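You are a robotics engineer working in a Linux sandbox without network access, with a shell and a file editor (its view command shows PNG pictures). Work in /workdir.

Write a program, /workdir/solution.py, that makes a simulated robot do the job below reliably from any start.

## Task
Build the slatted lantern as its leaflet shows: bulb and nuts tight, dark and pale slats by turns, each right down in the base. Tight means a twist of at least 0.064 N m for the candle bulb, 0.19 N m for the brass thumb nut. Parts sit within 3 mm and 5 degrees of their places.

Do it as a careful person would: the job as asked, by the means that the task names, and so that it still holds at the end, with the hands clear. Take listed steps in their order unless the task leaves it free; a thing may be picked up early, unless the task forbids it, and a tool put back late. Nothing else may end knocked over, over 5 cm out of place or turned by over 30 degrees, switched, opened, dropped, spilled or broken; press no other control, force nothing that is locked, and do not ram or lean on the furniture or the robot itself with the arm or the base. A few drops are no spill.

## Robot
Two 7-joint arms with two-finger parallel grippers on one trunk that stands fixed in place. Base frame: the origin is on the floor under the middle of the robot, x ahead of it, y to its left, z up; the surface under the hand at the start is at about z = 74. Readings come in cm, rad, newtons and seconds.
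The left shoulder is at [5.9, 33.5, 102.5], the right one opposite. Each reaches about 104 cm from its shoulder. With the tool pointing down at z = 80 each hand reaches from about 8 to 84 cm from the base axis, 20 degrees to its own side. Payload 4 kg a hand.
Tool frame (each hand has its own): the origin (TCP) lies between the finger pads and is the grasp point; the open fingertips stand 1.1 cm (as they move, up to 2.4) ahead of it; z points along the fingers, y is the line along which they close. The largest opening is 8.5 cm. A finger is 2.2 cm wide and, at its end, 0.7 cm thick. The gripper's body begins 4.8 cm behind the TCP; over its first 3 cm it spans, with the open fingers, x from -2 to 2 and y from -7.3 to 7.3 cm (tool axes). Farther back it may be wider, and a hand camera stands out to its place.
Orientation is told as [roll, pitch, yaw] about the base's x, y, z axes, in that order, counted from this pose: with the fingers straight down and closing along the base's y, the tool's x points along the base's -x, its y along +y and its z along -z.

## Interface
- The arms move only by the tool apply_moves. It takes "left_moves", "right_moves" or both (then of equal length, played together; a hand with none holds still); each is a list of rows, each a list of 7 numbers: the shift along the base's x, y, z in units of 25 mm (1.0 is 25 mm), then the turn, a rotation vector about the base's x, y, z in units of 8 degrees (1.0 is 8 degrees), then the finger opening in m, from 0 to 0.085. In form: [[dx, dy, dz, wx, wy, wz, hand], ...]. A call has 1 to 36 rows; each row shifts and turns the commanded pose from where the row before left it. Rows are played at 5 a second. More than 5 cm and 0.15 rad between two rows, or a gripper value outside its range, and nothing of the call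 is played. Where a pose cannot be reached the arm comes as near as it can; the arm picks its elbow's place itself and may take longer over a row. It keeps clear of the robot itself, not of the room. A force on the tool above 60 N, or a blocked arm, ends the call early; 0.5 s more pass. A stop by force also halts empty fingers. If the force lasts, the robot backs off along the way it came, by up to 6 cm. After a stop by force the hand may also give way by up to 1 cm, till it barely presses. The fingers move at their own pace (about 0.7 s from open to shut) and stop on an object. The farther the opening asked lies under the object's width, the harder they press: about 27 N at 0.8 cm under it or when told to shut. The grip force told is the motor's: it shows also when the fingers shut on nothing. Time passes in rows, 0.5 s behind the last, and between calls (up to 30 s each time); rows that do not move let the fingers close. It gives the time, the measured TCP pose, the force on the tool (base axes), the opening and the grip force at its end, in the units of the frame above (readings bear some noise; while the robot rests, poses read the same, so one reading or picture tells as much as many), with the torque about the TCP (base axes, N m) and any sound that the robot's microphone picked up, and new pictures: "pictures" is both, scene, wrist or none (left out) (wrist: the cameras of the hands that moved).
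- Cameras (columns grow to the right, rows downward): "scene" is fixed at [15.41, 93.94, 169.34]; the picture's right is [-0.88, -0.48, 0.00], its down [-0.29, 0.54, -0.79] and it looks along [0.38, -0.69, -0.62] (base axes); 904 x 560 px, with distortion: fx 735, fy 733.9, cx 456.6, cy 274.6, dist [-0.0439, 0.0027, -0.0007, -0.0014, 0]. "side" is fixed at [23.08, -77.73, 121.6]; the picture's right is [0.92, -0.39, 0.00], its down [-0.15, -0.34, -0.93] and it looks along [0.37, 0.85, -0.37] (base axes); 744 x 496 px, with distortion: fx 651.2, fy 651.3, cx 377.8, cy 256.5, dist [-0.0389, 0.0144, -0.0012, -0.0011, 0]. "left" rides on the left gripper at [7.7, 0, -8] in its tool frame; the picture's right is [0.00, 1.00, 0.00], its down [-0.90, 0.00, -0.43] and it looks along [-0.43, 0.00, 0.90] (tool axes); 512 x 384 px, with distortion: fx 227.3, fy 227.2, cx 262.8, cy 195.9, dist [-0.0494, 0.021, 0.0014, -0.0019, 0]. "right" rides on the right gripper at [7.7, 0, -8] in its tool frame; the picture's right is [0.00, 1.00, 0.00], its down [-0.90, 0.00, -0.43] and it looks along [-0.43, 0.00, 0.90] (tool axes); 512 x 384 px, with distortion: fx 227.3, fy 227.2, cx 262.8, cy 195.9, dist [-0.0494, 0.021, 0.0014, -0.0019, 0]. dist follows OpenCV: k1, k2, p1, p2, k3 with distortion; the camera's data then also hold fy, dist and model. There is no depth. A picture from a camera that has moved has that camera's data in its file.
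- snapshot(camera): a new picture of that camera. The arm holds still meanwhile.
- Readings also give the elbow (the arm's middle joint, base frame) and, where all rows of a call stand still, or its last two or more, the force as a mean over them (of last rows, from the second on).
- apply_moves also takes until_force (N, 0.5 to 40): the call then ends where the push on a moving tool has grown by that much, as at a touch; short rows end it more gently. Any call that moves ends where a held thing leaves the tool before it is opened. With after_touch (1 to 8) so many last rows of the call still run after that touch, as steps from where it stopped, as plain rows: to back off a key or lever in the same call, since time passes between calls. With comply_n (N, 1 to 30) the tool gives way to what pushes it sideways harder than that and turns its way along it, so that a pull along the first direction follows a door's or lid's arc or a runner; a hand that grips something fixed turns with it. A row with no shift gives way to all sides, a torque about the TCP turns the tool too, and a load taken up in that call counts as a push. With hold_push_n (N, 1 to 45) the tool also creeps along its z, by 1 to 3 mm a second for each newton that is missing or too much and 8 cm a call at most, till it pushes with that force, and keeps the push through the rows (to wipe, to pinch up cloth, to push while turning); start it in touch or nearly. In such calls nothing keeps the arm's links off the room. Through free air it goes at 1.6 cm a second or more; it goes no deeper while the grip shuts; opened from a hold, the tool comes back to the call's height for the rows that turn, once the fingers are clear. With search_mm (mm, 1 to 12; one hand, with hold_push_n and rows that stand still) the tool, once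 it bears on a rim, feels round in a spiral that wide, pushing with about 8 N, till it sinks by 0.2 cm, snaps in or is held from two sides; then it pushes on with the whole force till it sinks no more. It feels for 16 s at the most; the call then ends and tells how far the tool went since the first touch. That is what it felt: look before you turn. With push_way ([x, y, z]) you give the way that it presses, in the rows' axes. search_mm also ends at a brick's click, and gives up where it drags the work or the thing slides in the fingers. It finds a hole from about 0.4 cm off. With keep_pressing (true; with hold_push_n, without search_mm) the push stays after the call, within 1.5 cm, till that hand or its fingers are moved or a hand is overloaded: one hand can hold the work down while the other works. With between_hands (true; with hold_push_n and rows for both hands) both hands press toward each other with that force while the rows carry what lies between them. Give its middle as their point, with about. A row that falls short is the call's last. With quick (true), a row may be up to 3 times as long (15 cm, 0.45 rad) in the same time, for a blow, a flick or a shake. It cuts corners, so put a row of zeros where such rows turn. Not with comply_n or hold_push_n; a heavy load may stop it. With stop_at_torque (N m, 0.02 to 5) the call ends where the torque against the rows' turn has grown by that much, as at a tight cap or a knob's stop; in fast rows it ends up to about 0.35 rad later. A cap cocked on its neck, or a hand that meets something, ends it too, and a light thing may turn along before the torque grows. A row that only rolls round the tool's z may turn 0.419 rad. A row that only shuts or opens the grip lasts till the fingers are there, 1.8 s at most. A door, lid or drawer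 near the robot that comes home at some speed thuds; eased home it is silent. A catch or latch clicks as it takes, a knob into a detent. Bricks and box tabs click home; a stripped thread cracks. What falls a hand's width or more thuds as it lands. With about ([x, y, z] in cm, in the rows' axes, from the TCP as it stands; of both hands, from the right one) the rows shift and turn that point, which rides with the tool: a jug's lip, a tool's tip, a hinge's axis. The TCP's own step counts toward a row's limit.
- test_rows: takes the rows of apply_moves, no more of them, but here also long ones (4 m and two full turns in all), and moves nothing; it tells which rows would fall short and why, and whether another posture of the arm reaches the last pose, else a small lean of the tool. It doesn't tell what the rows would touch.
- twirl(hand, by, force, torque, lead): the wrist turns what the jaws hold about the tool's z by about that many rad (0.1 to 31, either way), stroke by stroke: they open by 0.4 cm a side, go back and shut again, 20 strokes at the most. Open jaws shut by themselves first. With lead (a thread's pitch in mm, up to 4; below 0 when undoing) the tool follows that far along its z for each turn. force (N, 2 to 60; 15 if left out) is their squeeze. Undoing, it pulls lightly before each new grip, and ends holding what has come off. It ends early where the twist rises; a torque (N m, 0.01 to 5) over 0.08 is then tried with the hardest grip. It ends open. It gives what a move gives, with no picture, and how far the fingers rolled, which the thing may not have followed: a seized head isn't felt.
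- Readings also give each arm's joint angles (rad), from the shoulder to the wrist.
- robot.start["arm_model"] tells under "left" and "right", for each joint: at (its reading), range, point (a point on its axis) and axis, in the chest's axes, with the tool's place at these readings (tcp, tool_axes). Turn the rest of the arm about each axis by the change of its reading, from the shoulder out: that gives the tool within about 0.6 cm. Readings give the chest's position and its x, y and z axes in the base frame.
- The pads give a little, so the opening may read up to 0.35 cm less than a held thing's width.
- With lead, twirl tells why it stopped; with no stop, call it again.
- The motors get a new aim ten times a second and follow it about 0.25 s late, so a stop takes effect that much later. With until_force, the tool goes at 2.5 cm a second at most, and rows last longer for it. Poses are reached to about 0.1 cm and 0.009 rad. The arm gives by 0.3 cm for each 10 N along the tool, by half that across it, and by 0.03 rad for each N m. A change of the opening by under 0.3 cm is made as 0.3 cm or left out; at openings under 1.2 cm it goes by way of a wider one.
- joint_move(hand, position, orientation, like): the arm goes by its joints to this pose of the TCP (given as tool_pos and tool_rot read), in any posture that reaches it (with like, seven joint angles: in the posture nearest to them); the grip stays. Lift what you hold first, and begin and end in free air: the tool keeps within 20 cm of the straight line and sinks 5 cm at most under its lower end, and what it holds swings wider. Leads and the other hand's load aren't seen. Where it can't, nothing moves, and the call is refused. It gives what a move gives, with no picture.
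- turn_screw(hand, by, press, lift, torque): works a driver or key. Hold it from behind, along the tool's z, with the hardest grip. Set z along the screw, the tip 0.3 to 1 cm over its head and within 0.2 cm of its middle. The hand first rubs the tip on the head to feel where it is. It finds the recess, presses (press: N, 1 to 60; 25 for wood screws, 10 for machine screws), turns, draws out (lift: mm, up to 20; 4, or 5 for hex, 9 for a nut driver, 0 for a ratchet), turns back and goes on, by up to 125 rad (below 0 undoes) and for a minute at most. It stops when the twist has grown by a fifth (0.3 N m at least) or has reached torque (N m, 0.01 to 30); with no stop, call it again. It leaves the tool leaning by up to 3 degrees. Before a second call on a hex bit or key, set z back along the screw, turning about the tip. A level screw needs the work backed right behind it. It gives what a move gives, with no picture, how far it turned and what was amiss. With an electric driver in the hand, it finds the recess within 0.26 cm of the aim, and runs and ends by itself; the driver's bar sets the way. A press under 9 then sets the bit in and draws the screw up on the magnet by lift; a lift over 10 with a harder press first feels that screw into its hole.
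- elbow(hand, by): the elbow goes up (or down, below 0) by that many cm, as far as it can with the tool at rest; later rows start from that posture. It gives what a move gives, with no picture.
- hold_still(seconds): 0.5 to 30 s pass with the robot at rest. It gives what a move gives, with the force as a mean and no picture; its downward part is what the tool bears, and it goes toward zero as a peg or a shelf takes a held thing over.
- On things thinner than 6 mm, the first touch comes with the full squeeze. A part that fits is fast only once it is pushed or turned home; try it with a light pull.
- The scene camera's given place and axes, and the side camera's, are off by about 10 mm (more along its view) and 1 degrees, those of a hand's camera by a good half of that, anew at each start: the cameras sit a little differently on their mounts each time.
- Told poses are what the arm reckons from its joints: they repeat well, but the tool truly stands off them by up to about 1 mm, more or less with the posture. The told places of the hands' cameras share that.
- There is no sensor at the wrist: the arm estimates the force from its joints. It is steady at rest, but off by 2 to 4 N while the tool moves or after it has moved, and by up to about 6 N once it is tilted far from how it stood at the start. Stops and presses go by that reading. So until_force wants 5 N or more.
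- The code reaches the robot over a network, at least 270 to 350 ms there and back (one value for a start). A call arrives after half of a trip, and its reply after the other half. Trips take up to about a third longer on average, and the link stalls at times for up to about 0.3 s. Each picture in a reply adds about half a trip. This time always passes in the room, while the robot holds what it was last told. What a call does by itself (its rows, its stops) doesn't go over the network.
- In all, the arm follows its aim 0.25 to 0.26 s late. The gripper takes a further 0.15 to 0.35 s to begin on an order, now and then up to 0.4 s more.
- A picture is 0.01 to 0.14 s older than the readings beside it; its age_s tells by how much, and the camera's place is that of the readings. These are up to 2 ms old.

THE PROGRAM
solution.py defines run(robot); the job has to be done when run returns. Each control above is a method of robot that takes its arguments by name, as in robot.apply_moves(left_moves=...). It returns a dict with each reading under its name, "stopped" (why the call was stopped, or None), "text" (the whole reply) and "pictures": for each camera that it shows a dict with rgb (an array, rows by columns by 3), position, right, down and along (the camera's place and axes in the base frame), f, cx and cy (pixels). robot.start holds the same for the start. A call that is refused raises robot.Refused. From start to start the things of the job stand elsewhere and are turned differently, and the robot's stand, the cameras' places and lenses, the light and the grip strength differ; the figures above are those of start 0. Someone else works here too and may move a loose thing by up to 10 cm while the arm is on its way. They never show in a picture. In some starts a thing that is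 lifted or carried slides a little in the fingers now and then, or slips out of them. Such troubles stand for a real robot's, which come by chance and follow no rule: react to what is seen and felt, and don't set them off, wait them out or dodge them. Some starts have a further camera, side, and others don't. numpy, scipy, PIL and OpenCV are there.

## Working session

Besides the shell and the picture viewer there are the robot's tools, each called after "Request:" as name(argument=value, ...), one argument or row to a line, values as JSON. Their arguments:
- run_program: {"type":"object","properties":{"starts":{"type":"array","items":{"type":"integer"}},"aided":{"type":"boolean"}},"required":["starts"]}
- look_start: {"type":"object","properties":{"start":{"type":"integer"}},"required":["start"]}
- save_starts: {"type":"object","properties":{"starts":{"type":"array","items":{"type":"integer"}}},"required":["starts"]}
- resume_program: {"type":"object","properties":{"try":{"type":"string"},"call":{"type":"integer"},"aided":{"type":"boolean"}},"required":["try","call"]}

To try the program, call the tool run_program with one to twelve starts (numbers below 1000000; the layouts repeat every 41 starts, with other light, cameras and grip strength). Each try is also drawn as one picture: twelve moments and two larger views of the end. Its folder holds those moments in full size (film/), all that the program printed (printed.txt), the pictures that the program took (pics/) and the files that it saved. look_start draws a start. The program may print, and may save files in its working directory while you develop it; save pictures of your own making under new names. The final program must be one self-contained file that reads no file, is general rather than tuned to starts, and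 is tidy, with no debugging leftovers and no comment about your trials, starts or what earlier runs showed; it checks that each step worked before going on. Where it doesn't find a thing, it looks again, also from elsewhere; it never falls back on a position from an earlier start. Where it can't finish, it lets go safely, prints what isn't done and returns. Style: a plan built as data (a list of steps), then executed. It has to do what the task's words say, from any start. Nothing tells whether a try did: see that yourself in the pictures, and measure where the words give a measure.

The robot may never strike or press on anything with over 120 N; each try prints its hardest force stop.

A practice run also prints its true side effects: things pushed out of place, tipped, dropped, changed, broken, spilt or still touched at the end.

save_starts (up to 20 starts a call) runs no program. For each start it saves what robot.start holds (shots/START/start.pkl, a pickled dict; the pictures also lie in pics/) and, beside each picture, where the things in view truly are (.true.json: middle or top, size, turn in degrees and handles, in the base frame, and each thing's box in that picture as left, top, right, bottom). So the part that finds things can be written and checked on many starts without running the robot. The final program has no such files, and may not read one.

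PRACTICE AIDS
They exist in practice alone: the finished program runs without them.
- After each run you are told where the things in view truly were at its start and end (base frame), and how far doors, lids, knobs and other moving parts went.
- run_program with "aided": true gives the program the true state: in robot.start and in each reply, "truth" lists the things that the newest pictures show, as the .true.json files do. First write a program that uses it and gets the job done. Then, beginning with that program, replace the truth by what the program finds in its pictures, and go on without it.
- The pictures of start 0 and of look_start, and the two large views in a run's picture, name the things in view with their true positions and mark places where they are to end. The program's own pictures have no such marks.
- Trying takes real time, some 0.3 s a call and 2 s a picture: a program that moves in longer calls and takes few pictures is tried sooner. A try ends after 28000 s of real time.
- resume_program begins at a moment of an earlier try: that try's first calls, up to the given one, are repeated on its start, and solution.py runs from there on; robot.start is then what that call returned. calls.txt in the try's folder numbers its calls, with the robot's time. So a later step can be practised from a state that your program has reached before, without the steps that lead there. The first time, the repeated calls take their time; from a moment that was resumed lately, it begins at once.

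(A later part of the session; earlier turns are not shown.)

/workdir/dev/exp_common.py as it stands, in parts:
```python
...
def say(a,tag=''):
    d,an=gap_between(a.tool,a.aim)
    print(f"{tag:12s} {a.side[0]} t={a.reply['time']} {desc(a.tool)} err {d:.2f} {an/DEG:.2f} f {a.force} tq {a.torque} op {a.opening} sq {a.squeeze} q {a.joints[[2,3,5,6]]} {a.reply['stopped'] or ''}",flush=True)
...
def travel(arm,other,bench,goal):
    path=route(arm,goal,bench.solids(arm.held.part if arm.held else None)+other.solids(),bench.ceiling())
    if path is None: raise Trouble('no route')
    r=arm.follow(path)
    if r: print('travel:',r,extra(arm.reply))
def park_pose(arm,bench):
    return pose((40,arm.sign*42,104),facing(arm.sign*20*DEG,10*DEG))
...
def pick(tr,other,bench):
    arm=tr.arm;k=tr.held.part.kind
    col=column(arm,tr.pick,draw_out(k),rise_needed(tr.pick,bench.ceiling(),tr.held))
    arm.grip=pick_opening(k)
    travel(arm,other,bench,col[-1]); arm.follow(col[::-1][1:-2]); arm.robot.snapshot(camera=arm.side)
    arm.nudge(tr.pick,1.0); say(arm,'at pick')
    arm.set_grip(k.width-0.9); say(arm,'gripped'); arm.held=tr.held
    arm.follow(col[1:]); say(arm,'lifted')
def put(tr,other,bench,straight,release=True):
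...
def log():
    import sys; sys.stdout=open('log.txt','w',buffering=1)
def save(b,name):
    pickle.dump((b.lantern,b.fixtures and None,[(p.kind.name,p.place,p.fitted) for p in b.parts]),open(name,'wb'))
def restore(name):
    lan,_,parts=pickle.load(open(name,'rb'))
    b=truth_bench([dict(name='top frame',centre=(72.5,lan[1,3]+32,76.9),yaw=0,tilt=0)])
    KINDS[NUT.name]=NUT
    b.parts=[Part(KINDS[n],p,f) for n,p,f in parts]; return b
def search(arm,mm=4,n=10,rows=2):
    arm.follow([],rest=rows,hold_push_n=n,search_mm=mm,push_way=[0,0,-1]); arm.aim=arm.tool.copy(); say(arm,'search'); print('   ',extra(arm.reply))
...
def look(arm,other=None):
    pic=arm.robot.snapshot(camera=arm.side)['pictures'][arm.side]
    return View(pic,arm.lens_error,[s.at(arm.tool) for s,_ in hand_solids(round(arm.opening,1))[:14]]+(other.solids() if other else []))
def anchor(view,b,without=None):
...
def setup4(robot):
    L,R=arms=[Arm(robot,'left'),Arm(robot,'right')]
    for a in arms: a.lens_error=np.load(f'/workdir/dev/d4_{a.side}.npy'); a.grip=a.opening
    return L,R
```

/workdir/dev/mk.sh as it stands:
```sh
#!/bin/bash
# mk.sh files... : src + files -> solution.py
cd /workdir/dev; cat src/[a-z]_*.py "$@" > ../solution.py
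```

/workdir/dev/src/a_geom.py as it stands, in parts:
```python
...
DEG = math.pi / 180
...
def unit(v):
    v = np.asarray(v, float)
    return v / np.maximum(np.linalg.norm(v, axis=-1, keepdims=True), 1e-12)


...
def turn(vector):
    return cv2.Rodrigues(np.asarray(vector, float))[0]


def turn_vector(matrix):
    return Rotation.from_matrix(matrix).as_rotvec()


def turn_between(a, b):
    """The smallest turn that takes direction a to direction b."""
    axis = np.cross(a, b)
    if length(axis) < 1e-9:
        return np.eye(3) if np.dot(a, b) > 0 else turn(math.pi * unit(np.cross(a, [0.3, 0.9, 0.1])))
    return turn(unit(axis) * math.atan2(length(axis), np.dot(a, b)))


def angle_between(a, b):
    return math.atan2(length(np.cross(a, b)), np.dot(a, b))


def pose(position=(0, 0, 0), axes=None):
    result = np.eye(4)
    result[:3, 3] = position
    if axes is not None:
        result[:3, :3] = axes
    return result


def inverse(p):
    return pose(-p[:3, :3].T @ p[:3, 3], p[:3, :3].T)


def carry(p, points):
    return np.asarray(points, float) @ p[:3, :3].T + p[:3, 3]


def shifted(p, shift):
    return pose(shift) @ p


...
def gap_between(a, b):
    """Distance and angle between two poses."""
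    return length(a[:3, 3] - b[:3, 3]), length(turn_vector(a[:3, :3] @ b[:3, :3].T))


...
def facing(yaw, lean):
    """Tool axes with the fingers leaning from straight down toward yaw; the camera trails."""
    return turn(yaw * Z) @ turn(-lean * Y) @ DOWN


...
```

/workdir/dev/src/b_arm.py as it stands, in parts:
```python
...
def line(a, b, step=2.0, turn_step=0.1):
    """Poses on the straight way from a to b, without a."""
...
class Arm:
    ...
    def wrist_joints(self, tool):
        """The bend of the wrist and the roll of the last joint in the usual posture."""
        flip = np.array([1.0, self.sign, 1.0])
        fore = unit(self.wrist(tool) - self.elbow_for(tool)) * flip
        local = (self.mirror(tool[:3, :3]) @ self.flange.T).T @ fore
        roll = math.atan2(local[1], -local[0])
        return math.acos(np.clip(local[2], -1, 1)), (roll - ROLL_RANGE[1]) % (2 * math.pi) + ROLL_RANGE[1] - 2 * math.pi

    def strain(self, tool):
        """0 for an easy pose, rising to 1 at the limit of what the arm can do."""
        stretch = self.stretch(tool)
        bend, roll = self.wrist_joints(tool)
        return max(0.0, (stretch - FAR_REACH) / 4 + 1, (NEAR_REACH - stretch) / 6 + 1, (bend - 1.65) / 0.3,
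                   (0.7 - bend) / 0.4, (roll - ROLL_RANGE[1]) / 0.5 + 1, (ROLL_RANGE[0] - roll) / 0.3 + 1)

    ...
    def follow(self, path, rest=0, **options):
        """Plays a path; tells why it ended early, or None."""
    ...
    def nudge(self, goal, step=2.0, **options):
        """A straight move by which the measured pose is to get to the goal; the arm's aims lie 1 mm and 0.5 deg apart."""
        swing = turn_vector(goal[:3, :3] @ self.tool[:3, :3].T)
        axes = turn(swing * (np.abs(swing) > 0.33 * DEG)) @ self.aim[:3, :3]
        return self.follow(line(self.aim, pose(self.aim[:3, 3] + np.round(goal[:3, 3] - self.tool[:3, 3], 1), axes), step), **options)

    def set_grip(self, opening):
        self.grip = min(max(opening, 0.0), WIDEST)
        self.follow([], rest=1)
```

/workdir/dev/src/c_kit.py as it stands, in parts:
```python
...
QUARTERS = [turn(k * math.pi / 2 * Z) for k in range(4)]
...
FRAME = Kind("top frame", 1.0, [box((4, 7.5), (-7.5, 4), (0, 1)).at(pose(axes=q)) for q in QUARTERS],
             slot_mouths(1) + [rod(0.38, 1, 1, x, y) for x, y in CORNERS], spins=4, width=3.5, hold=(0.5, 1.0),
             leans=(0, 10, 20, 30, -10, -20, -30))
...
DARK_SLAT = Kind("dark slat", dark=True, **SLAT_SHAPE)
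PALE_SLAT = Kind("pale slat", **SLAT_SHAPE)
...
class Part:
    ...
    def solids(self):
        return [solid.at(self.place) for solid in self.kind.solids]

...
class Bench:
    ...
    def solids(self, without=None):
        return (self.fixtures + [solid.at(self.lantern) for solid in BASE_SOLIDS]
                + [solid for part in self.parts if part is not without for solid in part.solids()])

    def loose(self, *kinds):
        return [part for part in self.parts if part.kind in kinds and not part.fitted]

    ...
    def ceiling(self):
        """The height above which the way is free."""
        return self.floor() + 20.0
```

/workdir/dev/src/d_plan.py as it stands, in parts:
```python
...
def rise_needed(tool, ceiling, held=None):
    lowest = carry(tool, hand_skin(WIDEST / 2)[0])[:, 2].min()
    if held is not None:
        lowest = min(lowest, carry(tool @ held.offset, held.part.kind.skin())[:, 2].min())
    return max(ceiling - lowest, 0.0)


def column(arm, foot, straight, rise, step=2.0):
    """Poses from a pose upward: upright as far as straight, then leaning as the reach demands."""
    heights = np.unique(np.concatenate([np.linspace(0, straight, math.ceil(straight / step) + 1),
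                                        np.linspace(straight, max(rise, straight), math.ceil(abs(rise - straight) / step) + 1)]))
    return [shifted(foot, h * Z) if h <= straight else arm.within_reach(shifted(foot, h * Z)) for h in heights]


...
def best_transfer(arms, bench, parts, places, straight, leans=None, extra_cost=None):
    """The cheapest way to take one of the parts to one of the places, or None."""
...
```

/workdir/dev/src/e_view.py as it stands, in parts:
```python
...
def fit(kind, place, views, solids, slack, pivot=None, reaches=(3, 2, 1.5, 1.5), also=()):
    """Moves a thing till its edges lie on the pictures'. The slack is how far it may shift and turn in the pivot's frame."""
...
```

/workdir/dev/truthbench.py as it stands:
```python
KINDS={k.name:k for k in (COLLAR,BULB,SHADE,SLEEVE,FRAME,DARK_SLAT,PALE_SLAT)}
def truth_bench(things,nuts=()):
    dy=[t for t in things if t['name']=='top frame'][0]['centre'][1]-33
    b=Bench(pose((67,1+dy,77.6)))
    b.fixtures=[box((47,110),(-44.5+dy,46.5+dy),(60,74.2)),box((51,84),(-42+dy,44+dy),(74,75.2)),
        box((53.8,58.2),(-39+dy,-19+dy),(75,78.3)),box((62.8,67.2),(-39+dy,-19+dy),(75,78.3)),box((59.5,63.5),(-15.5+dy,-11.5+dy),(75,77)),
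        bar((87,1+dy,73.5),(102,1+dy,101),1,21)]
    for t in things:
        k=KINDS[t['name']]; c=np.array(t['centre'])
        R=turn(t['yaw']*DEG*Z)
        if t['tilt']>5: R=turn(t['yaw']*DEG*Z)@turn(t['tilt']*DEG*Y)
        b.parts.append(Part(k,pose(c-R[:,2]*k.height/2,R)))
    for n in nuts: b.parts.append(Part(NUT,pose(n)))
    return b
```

View /workdir/v/a.png

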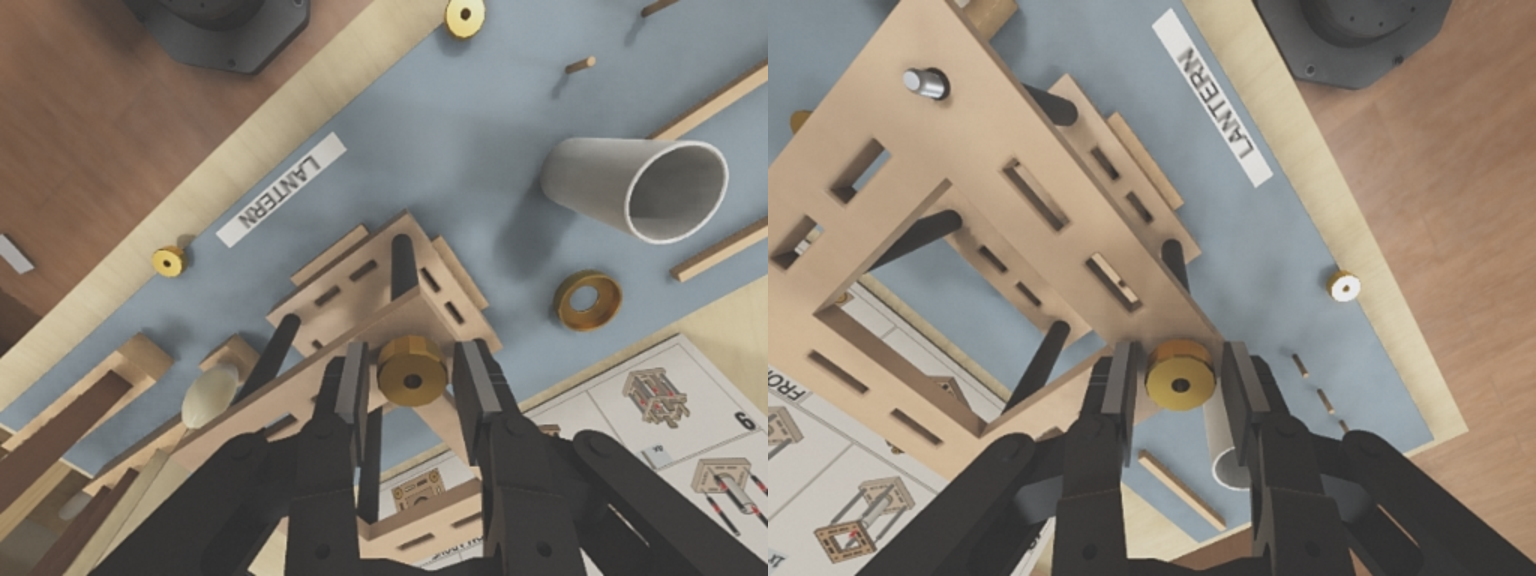

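```bash
cd /workdir/dev; python3 t2.py 4 | tail -8; cat > e9.py <<'E'
def inhand2(arm,b,other):
    h=arm.held; k=h.part.kind; h.part.place=arm.tool@h.offset
    v=look(arm); w=look(other,arm); C=anchor(w,b,h.part)
    f0=fit(k,arm.tool@h.offset,[w],b.solids(h.part),(.3,.15,.3,.01,.04,.02),arm.tool,reaches=(5,3,2,1.5))
    f1=fit(k,arm.tool@h.offset,[v],b.solids(h.part),(.3,.15,.3,.01,.04,.02),arm.tool,reaches=(5,3,2,1.5))
    f=fit(k,arm.tool@h.offset,[v,w],b.solids(h.part),(.3,.15,.3,.01,.04,.02),arm.tool,reaches=(5,3,2,1.5))
    for n,g in (('other',f0),('own',f1),('both',f)):
        d=inverse(arm.tool)@g.place@inverse(h.offset)
        print('    inhand',n,d[:3,3],turn_vector(d[:3,:3])/DEG,'%.2f %.2f'%(g.agreement,g.seen),'foot',g.place[:3,3],'tilt',g.place[:2,2]/DEG)
    h.offset=inverse(arm.tool)@f.place; return f.place
def run(robot):
    log(); t0=time.time()
    L,R=arms=setup4(robot); oth={L:R,R:L}
    b=restore('/workdir/runs/009_start4/state.pkl')
    w=pose(b.lantern[:3,3]+(-11,21,27),facing(-62*DEG+2*math.pi,35*DEG)); print(L.strain(w),L.wrist_joints(w))
    travel(L,R,b,w); say(L,'watch')
    v=look(L); anchor(v,b)
    fr=[p for p in b.parts if p.kind is FRAME][0]
    fr.place=b.lantern@pose((-0.08,0,13),turn(-0.6*DEG*Z))
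    for k,sg in((DARK_SLAT,-1),(PALE_SLAT,1)):
      for q in QUARTERS:
        local=pose(axes=q)@pose((5.8,sg*1.9,-1.5),QUARTERS[1]); pl=b.lantern@local
        print('==',k.name,pl[:3,3],'real',round(time.time()-t0))
        tr=best_transfer([R],b,b.loose(k),[pl],16.1)
        if tr is None: print('none'); continue
        a=R; pick(tr,L,b)
        pl=tr.put@tr.held.offset
        mouth=carry(fr.place,local[:3,3]*(1,1,0)+(0,0,1)); ax=unit(mouth-carry(b.lantern,local[:3,3]*(1,1,0)))
        seat=pose(pl[:3,3]-1.5*(ax-Z),turn_between(Z,ax)@pl[:3,:3])
        col=column(a,tr.put,16.1,rise_needed(tr.put,b.ceiling(),tr.held))
        travel(a,L,b,col[-1]); hover=shifted(seat,16.1*ax); a.follow([hover@inverse(tr.held.offset)]); say(a,'hover')
        for i in range(3):
            p=inhand2(a,b,L); d,an=gap_between(p,hover); print('    miss',p[:3,3]-hover[:3,3],turn_vector(p[:3,:3]@hover[:3,:3].T)/DEG)
            if abs(p[:2,3]-hover[:2,3]).max()<0.07 and angle_between(p[:3,2],ax)<0.4*DEG: break
            R_=hover[:3,:3]@p[:3,:3].T; sw=turn_vector(R_); R_=turn(sw*(np.abs(sw)>0.33*DEG))
            a.nudge(pose(hover[:3,3],R_@p[:3,:3])@inverse(a.held.offset))
        for n in range(4):
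            goal=seat[:3,3]-0.3*ax-(a.tool@a.held.offset)[:3,3]
            a.follow(line(a.aim,shifted(a.aim,goal),0.5),until_force=6); say(a,'down'); foot=(a.tool@a.held.offset)[:3,3]; print('    foot above',foot-seat[:3,3])
            if foot[2]-seat[2,3]<0.4: break
            inhand2(a,b,L); search(a,mm=3)
        inhand2(a,b,L)
        a.set_grip(1.4); a.held=None; tr.held.part.place=seat; tr.held.part.fitted=True
        col=column(a,a.aim,3,rise_needed(a.aim,b.ceiling())); a.follow(col[1:]); say(a,'left')
        w=look(L,a); anchor(w,b); g=fit(k,seat,[w],b.solids(tr.held.part),(.1,.1,.5,.005,.005,.01)); print('    rests',g.place[:3,3]-seat[:3,3],'%.2f %.2f'%(g.agreement,g.seen))
    travel(R,L,b,park_pose(R,b)); save(b,'state.pkl'); print('real',round(time.time()-t0))
E
./mk.sh truthbench.py exp_common.py e9.py
```

```text
dark slat      l 2.80 [ 54.8 -21.3  93.1] yaw 0 lean 70 -> [72.8  0.3 93.6] yaw -90 lean 70 0.1s
dark slat      l 2.55 [ 54.8 -31.3  93.1] yaw 0 lean 70 -> [67.7  6.8 93.6] yaw -0 lean 70 0.1s
dark slat      r 2.63 [ 64.4 -31.3  93.8] yaw 0 lean 25 -> [61.2  2.3 94.4] yaw 90 lean 25 0.1s
dark slat      r 1.97 [ 64.7 -36.3  93.9] yaw 0 lean 15 -> [64.8 -4.8 94.5] yaw -0 lean 15 0.1s
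pale slat      r 3.42 [ 63.8 -21.3  93.3] yaw 0 lean 62 -> [72.8  1.7 93.8] yaw 90 lean 62 0.1s
pale slat      r 2.52 [ 55.4 -26.3  93.8] yaw 0 lean 25 -> [64.5  6.8 94.4] yaw -0 lean 25 0.1s
pale slat      r 2.44 [ 64.4 -26.3  93.8] yaw 0 lean 25 -> [61.2 -1.5 94.4] yaw 90 lean 25 0.1s
pale slat      r 2.13 [ 55.4 -36.3  93.8] yaw 0 lean 25 -> [68.3 -4.8 94.4] yaw -0 lean 25 0.1s
```

Request:
resume_program(
  try="009_start4",
  call=93,
)

```text
start 4: the program ran to its end; ended at 832 s after 229 calls; force stops 0; side effects: none; picture: runs/012_start4/film.png
truly, at the start (base frame, cm): brass collar middle [76.0, 17.0, 75.9], turned -90.0 degrees; opal shade middle [65.0, 20.7, 80.7], turned 115.0 degrees; top frame middle [72.5, 33.0, 76.9], turned -90.0 degrees; corner sleeve middle [58.5, 40.0, 81.7], turned -90.0 degrees; corner sleeve middle [58.5, 34.5, 81.7], turned -90.0 degrees; corner sleeve middle [58.5, 29.0, 81.7], turned -90.0 degrees; corner sleeve middle [58.5, 23.5, 81.7], turned -90.0 degrees; dark slat middle [56.0, -21.3, 84.4], turned 0.0 degrees; pale slat middle [65.0, -26.3, 84.4], turned 0.0 degrees; dark slat middle [56.0, -31.3, 84.4], turned 0.0 degrees; pale slat middle [56.0, -26.3, 84.4], turned 0.0 degrees; dark slat middle [65.0, -36.3, 84.4], turned 0.0 degrees; pale slat middle [65.0, -21.3, 84.4], turned 0.0 degrees; dark slat middle [65.0, -31.3, 84.4], turned 0.0 degrees; pale slat middle [56.0, -36.3, 84.4], turned 0.0 degrees; candle bulb middle [61.5, -13.5, 79.8], turned -90.0 degrees
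truly, at the end (base frame, cm): brass collar middle [76.0, 17.0, 75.9], turned -90.0 degrees; opal shade middle [65.0, 20.7, 80.7], turned 115.0 degrees; top frame middle [67.0, 0.8, 91.1], turned -90.0 degrees; corner sleeve middle [72.9, -4.9, 84.1], turned -127.0 degrees; corner sleeve middle [61.2, -4.8, 84.1], turned -112.0 degrees; corner sleeve middle [61.3, 6.8, 84.1], turned -96.0 degrees; corner sleeve middle [72.9, 6.7, 84.1], turned -121.0 degrees; dark slat middle [65.2, -14.7, 76.6], turned 144.0 degrees; pale slat middle [67.4, -14.9, 77.3], turned 130.0 degrees; dark slat middle [65.2, -4.9, 85.0], turned 0.0 degrees; pale slat middle [65.2, 6.7, 85.0], turned 0.0 degrees; dark slat middle [69.0, 6.7, 85.0], turned 0.0 degrees; pale slat middle [72.9, 2.8, 85.0], turned 90.0 degrees; dark slat middle [72.9, -1.0, 85.0], turned 90.0 degrees; pale slat middle [69.0, -4.9, 85.0], turned 1.0 degrees; candle bulb middle [61.5, -13.5, 79.8], turned -89.0 degrees
```

```bash
cd /workdir; dev/lg 012_start4 | grep -v '^ *$' | grep -v 'inhand o\|anchor\|^left\|^lifted' | sed 's/yaw/y/; s/err [0-9. ]*//; s/tq \[[^]]*\]//; s/q \[[^]]*\]//' | cut -c1-210 | head -150
```

```text
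0.0 (0.8545108588418823, -2.1160997727025572)
watch l t=226.0 [ 56.25 21.83 104.49] y -62 lean 35 f [ 0.1 -1.5 -1.1]  op 4.45 sq 0.1  
== dark slat [72.8 -0.9 76.1] real 8
at pick r t=239.2 [ 63.84 -31.27 93.22] y 0 lean 62 f [-0.3 -1.2 1. ]  op 2.32 sq 0.0  
gripped r t=240.7 [ 63.83 -31.29 93.2 ] y 0 lean 62 f [-0.3 -1.4 0.7]  op 0.53 sq 23.1  
hover r t=257.3 [ 72.39 -2.1 109.91] y 90 lean 62 f [ 0. -2.6 0.9]  op 0.53 sq 23.5  
 inhand both [0.17 0.05 0.02] [0.57 0.33 0.27] 0.78 1.75 foot [72.49 -1.02 92.03] tilt [-0.45 0.05]
 miss [-0.2 -0.06 -0.17] [-0.29 -0.04 -0.52]
 inhand both [ 0.06 -0.01 0.01] [ 0.16 -0.21 -0.03] 0.79 1.74 foot [72.68 -0.97 92.04] tilt [-0.44 0.01]
 miss [-0.01 -0.01 -0.16] [-0.25 -0.03 -0.04]
down r t=267.3 [72.68 -1.97 98.57] y 91 lean 62 f [ 1.3 -1.7 -0.1]  op 0.53 sq 23.5  stopped in row 26: TOUCH; 
 foot above [ 0.03 -0.03 4.53]
 inhand both [ 0.07 0.03 -0.03] [ 0.15 -0.45 -0.29] 0.64 1.06 foot [72.92 -0.84 80.59] tilt [-0.96 -0.34]
search r t=289.1 [73. -1.88 93.69] y 91 lean 62 f [-1.8 -4.7 8.9]  op 0.53 sq 23.7  
 | the right tool went since the first touch: [0.33, 0.1, -0.1]
down r t=290.1 [72.74 -1.99 93.7 ] y 90 lean 63 f [ 0.8 -0.2 7. ]  op 0.53 sq 23.5  
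 foot above [ 0.15 0.28 -0.36]
 inhand both [-0.16 0.06 -0.02] [-0.09 0.69 0.02] 0.58 0.52 foot [72.88 -0.78 75.87] tilt [-0.8 -0.43]
 rests [ 0.06 0.04 -0.05] 0.73 0.61
== dark slat [68.9 6.8 76.1] real 228
at pick r t=311.9 [ 63.8 -36.24 93.39] y -0 lean 62 f [ 0.8 -0.4 0.4]  op 2.27 sq 0.1  
gripped r t=313.3 [ 63.79 -36.23 93.39] y -0 lean 62 f [-0.2 -0.6 0. ]  op 0.53 sq 23.2  
hover r t=322.7 [ 67.5 6.81 109.76] y -0 lean 62 f [-0.3 -1. 1. ]  op 0.53 sq 23.2  
 inhand both [ 0.17 0.07 -0.03] [ 0.66 -0.33 0.19] 0.77 1.72 foot [68.69 6.86 91.92] tilt [-0.44 0.02]
 miss [-0.19 0.08 -0.28] [-0.09 -0.36 -0.82]
 inhand both [0.05 0.02 0.03] [-0.01 -0.12 0.02] 0.76 1.68 foot [69.03 6.69 92.09] tilt [-0.45 0.12]
 miss [ 0.15 -0.09 -0.11] [-0.2 -0.37 0.01]
 inhand both [-0.04 0.01 -0.01] [0.09 0.04 0.09] 0.78 1.66 foot [68.83 6.89 92.21] tilt [ 0.06 -0.13]
 miss [-0.05 0.11 0.01] [ 0.04 0.14 -0.11]
down r t=336.4 [67.86 6.74 95.12] y 1 lean 61 f [-2. 0.2 1.3]  op 0.53 sq 23.9  stopped in row 32: TOUCH; 
 foot above [-0.01 0.03 1.16]
 inhand both [-0.02 -0.02 -0.03] [-0.11 1.44 0.02] 0.57 0.86 foot [68.42 6.83 77.27] tilt [ 1.55 -0.05]
search r t=356.4 [67.89 6.71 93.83] y 1 lean 62 f [-4.4 3.5 7.8]  op 0.53 sq 23.9  
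 | the right tool went since the first touch: [0.08, -0.02, -0.1]
down r t=357.4 [68.08 6.72 93.89] y 1 lean 62 f [-7.4 1.4 8.8]  op 0.48 sq 23.3  
 foot above [-0.23 0.09 -0.06]
 inhand both [ 0.13 -0.03 -0.15] [-0. -0.51 0.12] 0.64 0.64 foot [68.64 6.89 76. ] tilt [ 0.93 -0.4 ]
 rests [-0.06 -0.05 0.02] 0.62 0.77
== dark slat [61.2 2.9 76.1] real 453
at pick r t=371.8 [ 55.48 -21.29 93.74] y -0 lean 25 f [ 0.6 -1.3 1.5]  op 2.27 sq 0.1  
gripped r t=373.4 [ 55.5 -21.3 93.78] y -0 lean 25 f [ 0.5 -1.4 1.4]  op 0.53 sq 23.4  
hover r t=388.2 [ 61.04 2.64 110.54] y 90 lean 25 f [ 0.5 -1. -0.1]  op 0.53 sq 23.4  
 inhand both [ 0.13 0.07 -0.17] [0.49 0.85 0.35] 0.70 1.73 foot [61.18 2.58 92.35] tilt [-0.66 1.34]
 miss [ 0.04 -0.38 0.15] [-1.08 -0.42 -0.8 ]
 inhand both [ 0.1 -0.03 -0.05] [ 0.07 -0.18 0.39] 0.72 1.61 foot [61.1 2.92 92.29] tilt [-0.18 0. ]
 miss [-0.04 -0.04 0.09] [ 0.25 0.06 -0.32]
down r t=393.1 [ 61.07 2.61 109.74] y 91 lean 26 f [-0.9 -0.6 1.7]  op 0.53 sq 22.9  stopped in row 4: TOUCH; 
 foot above [-0.11 -0.05 15.45]
 inhand both [-0.04 0.02 0.02] [-0.03 -0.22 0.02] 0.70 1.69 foot [61.07 2.96 91.55] tilt [-0.15 -0.16]
search r t=411.6 [ 61.28 2.44 109.56] y 90 lean 26 f [1.5 0.1 8.2]  op 0.48 sq 23.9  
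 | the right tool went since the first touch: [0.15, -0.15, -0.18]
down r t=413.0 [ 61.32 2.43 109.56] y 91 lean 26 f [-0.4 -1.5 0.5]  op 0.53 sq 23.6  stopped in row 3: TOUCH; 
 foot above [ 0.06 -0.06 15.27]
 inhand both [-0.03 0.01 -0.18] [-0.11 -0.38 0.18] 0.69 1.61 foot [61.2 2.9 91.55] tilt [ 0.19 -0.71]
search r t=431.6 [ 61.36 2.63 109.44] y 93 lean 26 f [-1.2 -4. 6.8]  op 0.48 sq 23.5  
 | the right tool went since the first touch: [-0.02, 0.3, -0.08]
down r t=433.0 [ 61.37 2.66 109.45] y 92 lean 26 f [ 0.4 -1.4 0.4]  op 0.53 sq 23.3  stopped in row 3: TOUCH; 
 foot above [ 0.16 0.28 15.34]
 inhand both [ 0.01 0.02 -0.1 ] [ 0.11 -0.06 -0.07] 0.71 1.65 foot [61.39 3.14 91.53] tilt [-0.33 -0.9 ]
search r t=451.5 [ 61.54 2.88 109.46] y 92 lean 26 f [-0.7 -1.5 7.6]  op 0.48 sq 23.3  
 | the right tool went since the first touch: [0.19, 0.16, 0.01]
down r t=452.9 [ 61.58 2.86 109.46] y 92 lean 26 f [-0.5 -2.2 1.2]  op 0.48 sq 23.4  stopped in row 3: TOUCH; 
 foot above [ 0.31 0.48 15.44]
 inhand both [ 0.01 -0.04 -0.04] [-0.45 0.25 -0.38] 0.68 1.86 foot [61.48 3.27 91.57] tilt [ 0.17 -0.75]
search r t=471.5 [ 61.82 2.76 109.44] y 91 lean 26 f [-0.7 0.4 7.6]  op 0.53 sq 24.0  
 | the right tool went since the first touch: [0.23, -0.13, -0.02]
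 inhand both [-0.01 0.01 0.03] [-0.17 -0.46 0.6 ] 0.68 1.86 foot [61.55 3.37 91.53] tilt [ 0.68 -1.32]
 rests [-0.09 -0.04 0.1 ] 0.26 0.69
== dark slat [65.1 -4.8 76.1] real 992
at pick r t=491.5 [ 55.72 -31.32 93.96] y 0 lean 15 f [ 0. -1.2 0. ]  op 2.27 sq 0.0  
gripped r t=492.9 [ 55.69 -31.34 93.94] y -0 lean 15 f [-0.1 -1.3 0.2]  op 0.48 sq 23.8  
hover r t=501.4 [ 64.58 -4.86 110.49] y -0 lean 16 f [-0.5 -1.7 0.4]  op 0.48 sq 23.9  
 inhand both [ 0.28 0.13 -0.03] [0.44 0.26 0.8 ] 0.59 1.87 foot [64.73 -4.84 92.08] tilt [-0.26 0.33]
 miss [-0.23 -0.06 -0.12] [-0.24 0.31 -1.03]
 inhand both [-0.03 -0.08 -0.08] [-0.05 -0.53 -0.09] 0.64 1.81 foot [64.99 -4.71 92.19] tilt [-0.63 0.4 ]
 miss [ 0.04 0.07 -0.01] [-0.32 -0.05 0.36]
 inhand both [0.04 0.09 0.03] [0.13 0.17 0.26] 0.63 1.82 foot [64.91 -4.78 92.18] tilt [-0.51 0.35]
 miss [-0.04 0. -0.02] [-0.27 0.06 -0.42]
down r t=513.7 [64.98 -4.83 96.28] y 1 lean 15 f [-0.8 -1.8 0.5]  op 0.48 sq 22.9  stopped in row 30: TOUCH; 
 foot above [ 0.03 -0.02 1.81]
 inhand both [-0.04 -0.02 0.04] [ 0.18 0.6 -0.14] 0.43 0.67 foot [65. -4.91 77.89] tilt [0.2 0.63]
search r t=533.7 [64.51 -4.68 94.43] y 0 lean 17 f [ 4.8 -1.8 6.6]  op 0.48 sq 23.6  
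 | the right tool went since the first touch: [-0.46, 0.08, -0.1]
down r t=535.3 [64.62 -4.68 94.45] y -0 lean 16 f [ 0.3 -1.6 0. ]  op 0.53 sq 23.3  stopped in row 1: TOUCH; 
 foot above [-0.16 0.09 -0.04]
 inhand both [-0.08 -0.08 0.06] [-0.01 -0.8 -0.1 ] 0.31 0.32 foot [65.3 -4.8 76.04] tilt [-1.57 0.49]
 rests [0.01 0. 0.08] 0.64 0.22
== pale slat [72.8 2.9 76.1] real 1178
at pick r t=548.2 [ 63.74 -21.4 93.24] y 0 lean 62 f [ 0.2 -1.5 0.3]  op 2.27 sq 0.0  
gripped r t=549.9 [ 63.76 -21.32 93.23] y 0 lean 62 f [-0.1 -1.9 0.5]  op 0.53 sq 23.4  
hover r t=567.0 [ 72.48 1.56 109.82] y 90 lean 62 f [ 1.1 -2. -0.4]  op 0.53 sq 23.5  
 inhand both [-0.11 0.07 0.12] [ 0.22 0.3 -0.07] 0.69 1.70 foot [72.58 2.91 92.15] tilt [-0.51 -0.09]
 miss [-0.16 0.07 -0.05] [-0.16 -0.26 -0.3 ]
 inhand both [ 0.09 -0.03 0.03] [0.12 0.02 0.03] 0.70 1.66 foot [72.79 2.79 92.09] tilt [-0.54 -0.07]
 miss [ 0.06 -0.05 -0.11] [-0.18 -0.3 -0.42]
down r t=578.1 [72.65 1.51 94.31] y 90 lean 62 f [ 0.5 -1.9 1.3]  op 0.48 sq 23.7  stopped in row 33: TOUCH; 
 foot above [-0. -0.06 0.44]
 inhand both [ 0.04 -0.11 -0.16] [-0.03 1.51 0.47] 0.41 0.49 foot [72.78 2.22 76.55] tilt [-0.13 1.38]
search r t=596.6 [72.75 1.5 93.82] y 89 lean 63 f [ 2.7 -0.5 8.8]  op 0.53 sq 23.1  
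 | the right tool went since the first touch: [0.03, -0.03, -0.48]
down r t=598.2 [72.9 1.71 93.8 ] y 90 lean 63 f [ 1.7 -2.2 0.1]  op 0.48 sq 23.5  stopped in row 2: TOUCH; 
 foot above [ 0.08 -0.29 -0.05]
 inhand both [ 0.1 0.07 -0.2 ] [-0.07 1.32 0.29] 0.53 0.36 foot [72.72 1.98 76.03] tilt [0.64 2.07]
 rests [0. 0. 0.14] 0.66 0.47
== pale slat [65.1 6.8 76.1] real 1365
at pick r t=619.5 [ 55.43 -26.26 93.8 ] y 0 lean 25 f [-0.2 -1.4 1.1]  op 2.27 sq 0.0  
gripped r t=620.9 [ 55.42 -26.29 93.84] y 0 lean 25 f [ 0.2 -1.6 1.2]  op 0.53 sq 23.7  
hover r t=628.5 [ 64.46 6.91 110.31] y 0 lean 25 f [-0.6 -0.5 -1.3]  op 0.53 sq 22.7  
 inhand both [-0.17 0.1 0.17] [0.33 1.1 0.71] 0.61 1.87 foot [64.92 6.97 91.93] tilt [1.01 0.09]
 miss [-0.16 0.15 -0.27] [-0.02 1.08 -0.72]
 inhand both [-0. 0.02 0.03] [0.06 0.08 0.49] 0.60 1.80 foot [65.07 6.82 92.25] tilt [-0.06 -0.07]
 miss [-0.01 0. 0.05] [ 0.15 0.01 -0.79]
down r t=639.2 [64.28 6.73 94.41] y 1 lean 26 f [0.4 0. 4.7]  op 0.48 sq 23.0  
 foot above [ 0.02 0.03 -0.08]
 inhand both [ 0.06 -0.07 -0.08] [-0.05 -0.67 -0.21] 0.58 0.89 foot [65.24 6.75 76.07] tilt [-0.79 0.07]
 rests [0.03 0.02 0.06] 0.62 0.78
== pale slat [61.2 -0.9 76.1] real 1468
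at pick r t=652.6 [ 64.44 -26.38 93.77] y 0 lean 25 f [ 0.2 -1.2 0.9]  op 2.27 sq 0.0  
gripped r t=654.3 [ 64.44 -26.39 93.82] y 0 lean 25 f [ 0.2 -1.5 1. ]  op 0.53 sq 23.4  
hover r t=669.2 [ 60.84 -1.05 110.39] y 90 lean 25 f [-0.1 -0.5 -1.6]  op 0.53 sq 23.0  
 inhand both [-0.06 0.03 0. ] [0.08 0.72 0.25] 0.63 1.17 foot [61.04 -0.76 92.12] tilt [-0.69 1.02]
 miss [-0.06 0.07 -0.08] [-0.77 -0.29 -0.42]
 inhand both [ 0.1 0.04 -0.17] [-0.03 0.81 0.07] 0.64 1.18 foot [61.04 -1.3 92.35] tilt [-0.37 1.14]
 miss [-0.06 -0.47 0.15] [-0.89 0.03 -0.36]
 inhand both [ 0.05 -0.01 -0.15] [0.2 1.17 0.38] 0.66 1.08 foot [61.1 -1.24 92.24] tilt [-0.18 1.39]
 miss [ 0. -0.4 0.04] [-1.14 0.22 -0.46]
down r t=678.1 [ 61.03 -1.14 109.72] y 91 lean 27 f [ 0.8 -1.2 -0.5]  op 0.53 sq 22.8  stopped in row 3: TOUCH; 
 foot above [-0.04 -0.01 15.56]
 inhand both [-0.02 -0.03 0.03] [0.02 0.35 0.42] 0.60 1.16 foot [61.15 -0.99 91.64] tilt [-0.46 0.71]
search r t=696.6 [ 61.28 -1.28 109.55] y 90 lean 28 f [-0.2 0.6 7.5]  op 0.48 sq 23.8  
 | the right tool went since the first touch: [0.23, -0.12, -0.18]
down r t=698.1 [ 61.28 -1.3 109.53] y 91 lean 28 f [-0.1 -0.8 -0.1]  op 0.53 sq 23.1  stopped in row 3: TOUCH; 
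 foot above [ 0.26 -0.06 15.35]
 inhand both [-0.1 0.01 -0.04] [-0.02 -2.18 -0.32] 0.66 1.18 foot [61.49 -0.22 91.56] tilt [-0.78 -2.06]
search r t=716.6 [ 61.44 -1.52 109.42] y 90 lean 28 f [-0.5 -0.6 6.2]  op 0.53 sq 24.1  
 | the right tool went since the first touch: [0.17, -0.19, -0.11]
down r t=718.0 [ 61.42 -1.53 109.42] y 91 lean 28 f [-0.3 -0.4 0.6]  op 0.48 sq 23.6  stopped in row 3: TOUCH; 
 foot above [ 0.34 0.42 15.34]
 inhand both [ 0.03 -0.01 -0.12] [-0.12 -0.84 0.12] 0.66 1.31 foot [61.5 -0.31 91.55] tilt [-0.36 -2.77]
search r t=736.6 [ 61.7 -1.46 109.42] y 91 lean 28 f [-0.7 -0.8 7.2]  op 0.53 sq 23.6  
 | the right tool went since the first touch: [0.21, 0.06, -0.01]
down r t=738.0 [ 61.71 -1.42 109.44] y 91 lean 28 f [-0.7 -0.1 1.9]  op 0.53 sq 23.6  stopped in row 3: TOUCH; 
 foot above [ 0.49 0.74 15.47]
 inhand both [ 0.21 0.01 -0.14] [-0.42 -0.26 0.35] 0.61 1.48 foot [61.54 -0.33 91.61] tilt [ 0.45 -3.13]
search r t=756.5 [ 61.87 -1.59 109.4 ] y 91 lean 28 f [-0.9 -0.3 7.1]  op 0.56 sq 24.0  
 | the right tool went since the first touch: [0.18, -0.15, -0.03]
 inhand both [ 0.06 -0.02 -0.06] [-0.82 -0.9 -0.08] 0.61 1.47 foot [61.54 -0.21 91.62] tilt [ 1.02 -4.31]
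 rests [0.02 0.01 0.12] 0.38 0.57
== pale slat [68.9 -4.8 76.1] real 1875
at pick r t=776.6 [ 55.48 -36.25 93.86] y -0 lean 25 f [-0.6 -1.5 0.9]  op 2.27 sq 0.0  
```

View /workdir/runs/012_start4/film.png

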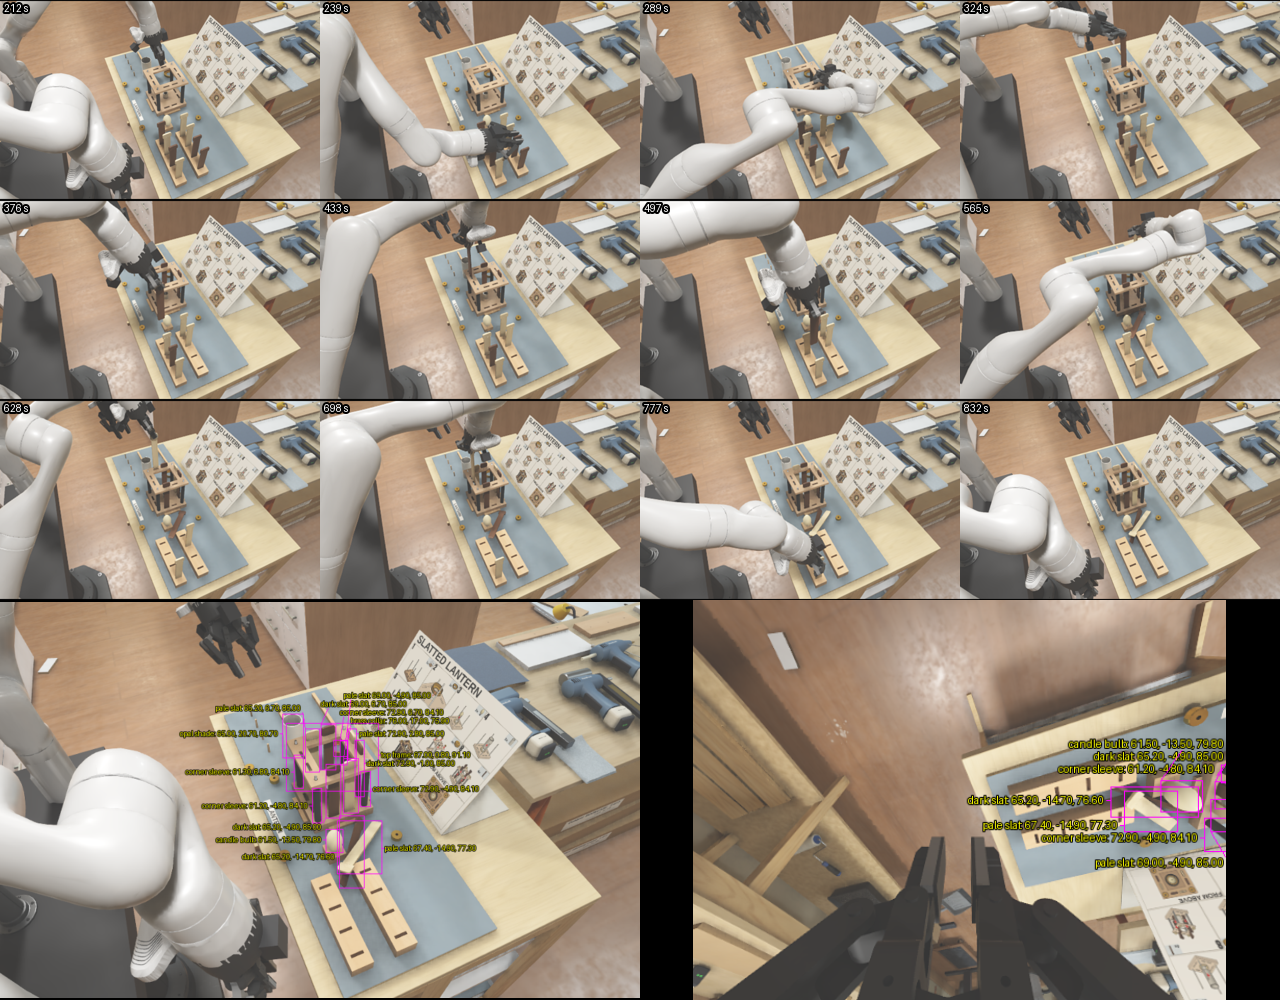

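```bash
cd /workdir; ls runs/012_start4/pics | grep png | tr '\n' ' ' | cut -c1-1500; sed -n 94,175p runs/012_start4/calls.txt | awk '{printf "%s %s %s; ", $1,$2,$4}'
```

```text
120_left.png 123_right.png 132_right.png 133_left.png 135_right.png 136_left.png 138_right.png 139_left.png 143_right.png 144_left.png 147_left.png 152_right.png 158_right.png 159_left.png 162_right.png 163_left.png 165_right.png 166_left.png 169_right.png 170_left.png 174_right.png 175_left.png 178_left.png 181_right.png 189_right.png 190_left.png 192_right.png 193_left.png 195_right.png 196_left.png 200_right.png 201_left.png 204_right.png 206_left.png 209_right.png 210_left.png 213_right.png 214_left.png 217_left.png 221_right.png 228_right.png 229_left.png 231_right.png 232_left.png 234_right.png 235_left.png 237_right.png 238_left.png 242_right.png 243_left.png 246_left.png 249_right.png 257_right.png 258_left.png 260_right.png 261_left.png 263_right.png 264_left.png 268_right.png 269_left.png 272_left.png 276_right.png 283_right.png 284_left.png 286_right.png 287_left.png 289_right.png 290_left.png 293_left.png 296_right.png 304_right.png 305_left.png 307_right.png 308_left.png 310_right.png 311_left.png 314_right.png 315_left.png 319_right.png 320_left.png 323_right.png 324_left.png 328_right.png 329_left.png 331_right.png 332_left.png 335_left.png 339_right.png 346_right.png 347_left.png 349_right.png 350_left.png 352_right.png 353_left.png 356_right.png 357_left.png 361_right.png 362_left.png 365_left.png 
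94 220.9 apply_moves; 95 226.0 apply_moves; 96 226.3 snapshot; 97 233.7 apply_moves; 98 236.3 apply_moves; 99 236.7 snapshot; 100 239.2 apply_moves; 101 240.7 apply_moves; 102 244.5 apply_moves; 103 250.6 apply_moves; 104 256.3 apply_moves; 105 257.3 apply_moves; 106 257.6 snapshot; 107 258.2 snapshot; 108 260.2 apply_moves; 109 260.6 snapshot; 110 261.1 snapshot; 111 267.3 apply_moves; 112 267.7 snapshot; 113 268.2 snapshot; 114 289.1 apply_moves; 115 290.1 apply_moves; 116 290.5 snapshot; 117 291.0 snapshot; 118 293.4 apply_moves; 119 295.0 apply_moves; 120 295.4 snapshot; 121 301.3 apply_moves; 122 307.1 apply_moves; 123 309.7 apply_moves; 124 310.1 snapshot; 125 311.9 apply_moves; 126 313.3 apply_moves; 127 317.3 apply_moves; 128 321.6 apply_moves; 129 322.7 apply_moves; 130 323.0 snapshot; 131 323.6 snapshot; 132 324.9 apply_moves; 133 325.2 snapshot; 134 325.8 snapshot; 135 327.0 apply_moves; 136 327.4 snapshot; 137 327.9 snapshot; 138 329.2 apply_moves; 139 336.4 apply_moves; 140 336.7 snapshot; 141 337.3 snapshot; 142 356.4 apply_moves; 143 357.4 apply_moves; 144 357.7 snapshot; 145 358.3 snapshot; 146 361.3 apply_moves; 147 362.9 apply_moves; 148 363.3 snapshot; 149 366.8 apply_moves; 150 369.4 apply_moves; 151 369.8 snapshot; 152 371.8 apply_moves; 153 373.4 apply_moves; 154 376.4 apply_moves; 155 381.6 apply_moves; 156 386.4 apply_moves; 157 388.2 apply_moves; 158 388.5 snapshot; 159 389.1 snapshot; 160 390.4 apply_moves; 161 390.7 snapshot; 162 391.2 snapshot; 163 393.1 apply_moves; 164 393.4 snapshot; 165 393.9 snapshot; 166 411.6 apply_moves; 167 413.0 apply_moves; 168 413.4 snapshot; 169 413.9 snapshot; 170 431.6 apply_moves; 171 433.0 apply_moves; 172 433.3 snapshot; 173 433.9 snapshot; 174 451.5 apply_moves; 175 452.9 apply_moves; 
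```

```bash
cd /workdir; python3 - <<'E'
from PIL import Image
n=['195_right','196_left','314_right','315_left','135_right','136_left']
ims=[Image.open(f'runs/012_start4/pics/{k}.png').resize((768,576),Image.BICUBIC) for k in n]
W=Image.new('RGB',(1536,576*3))
for i,m in enumerate(ims): W.paste(m,(768*(i%2),576*(i//2)))
W.save('v/a.png')
E
```

```text
(no output)
```

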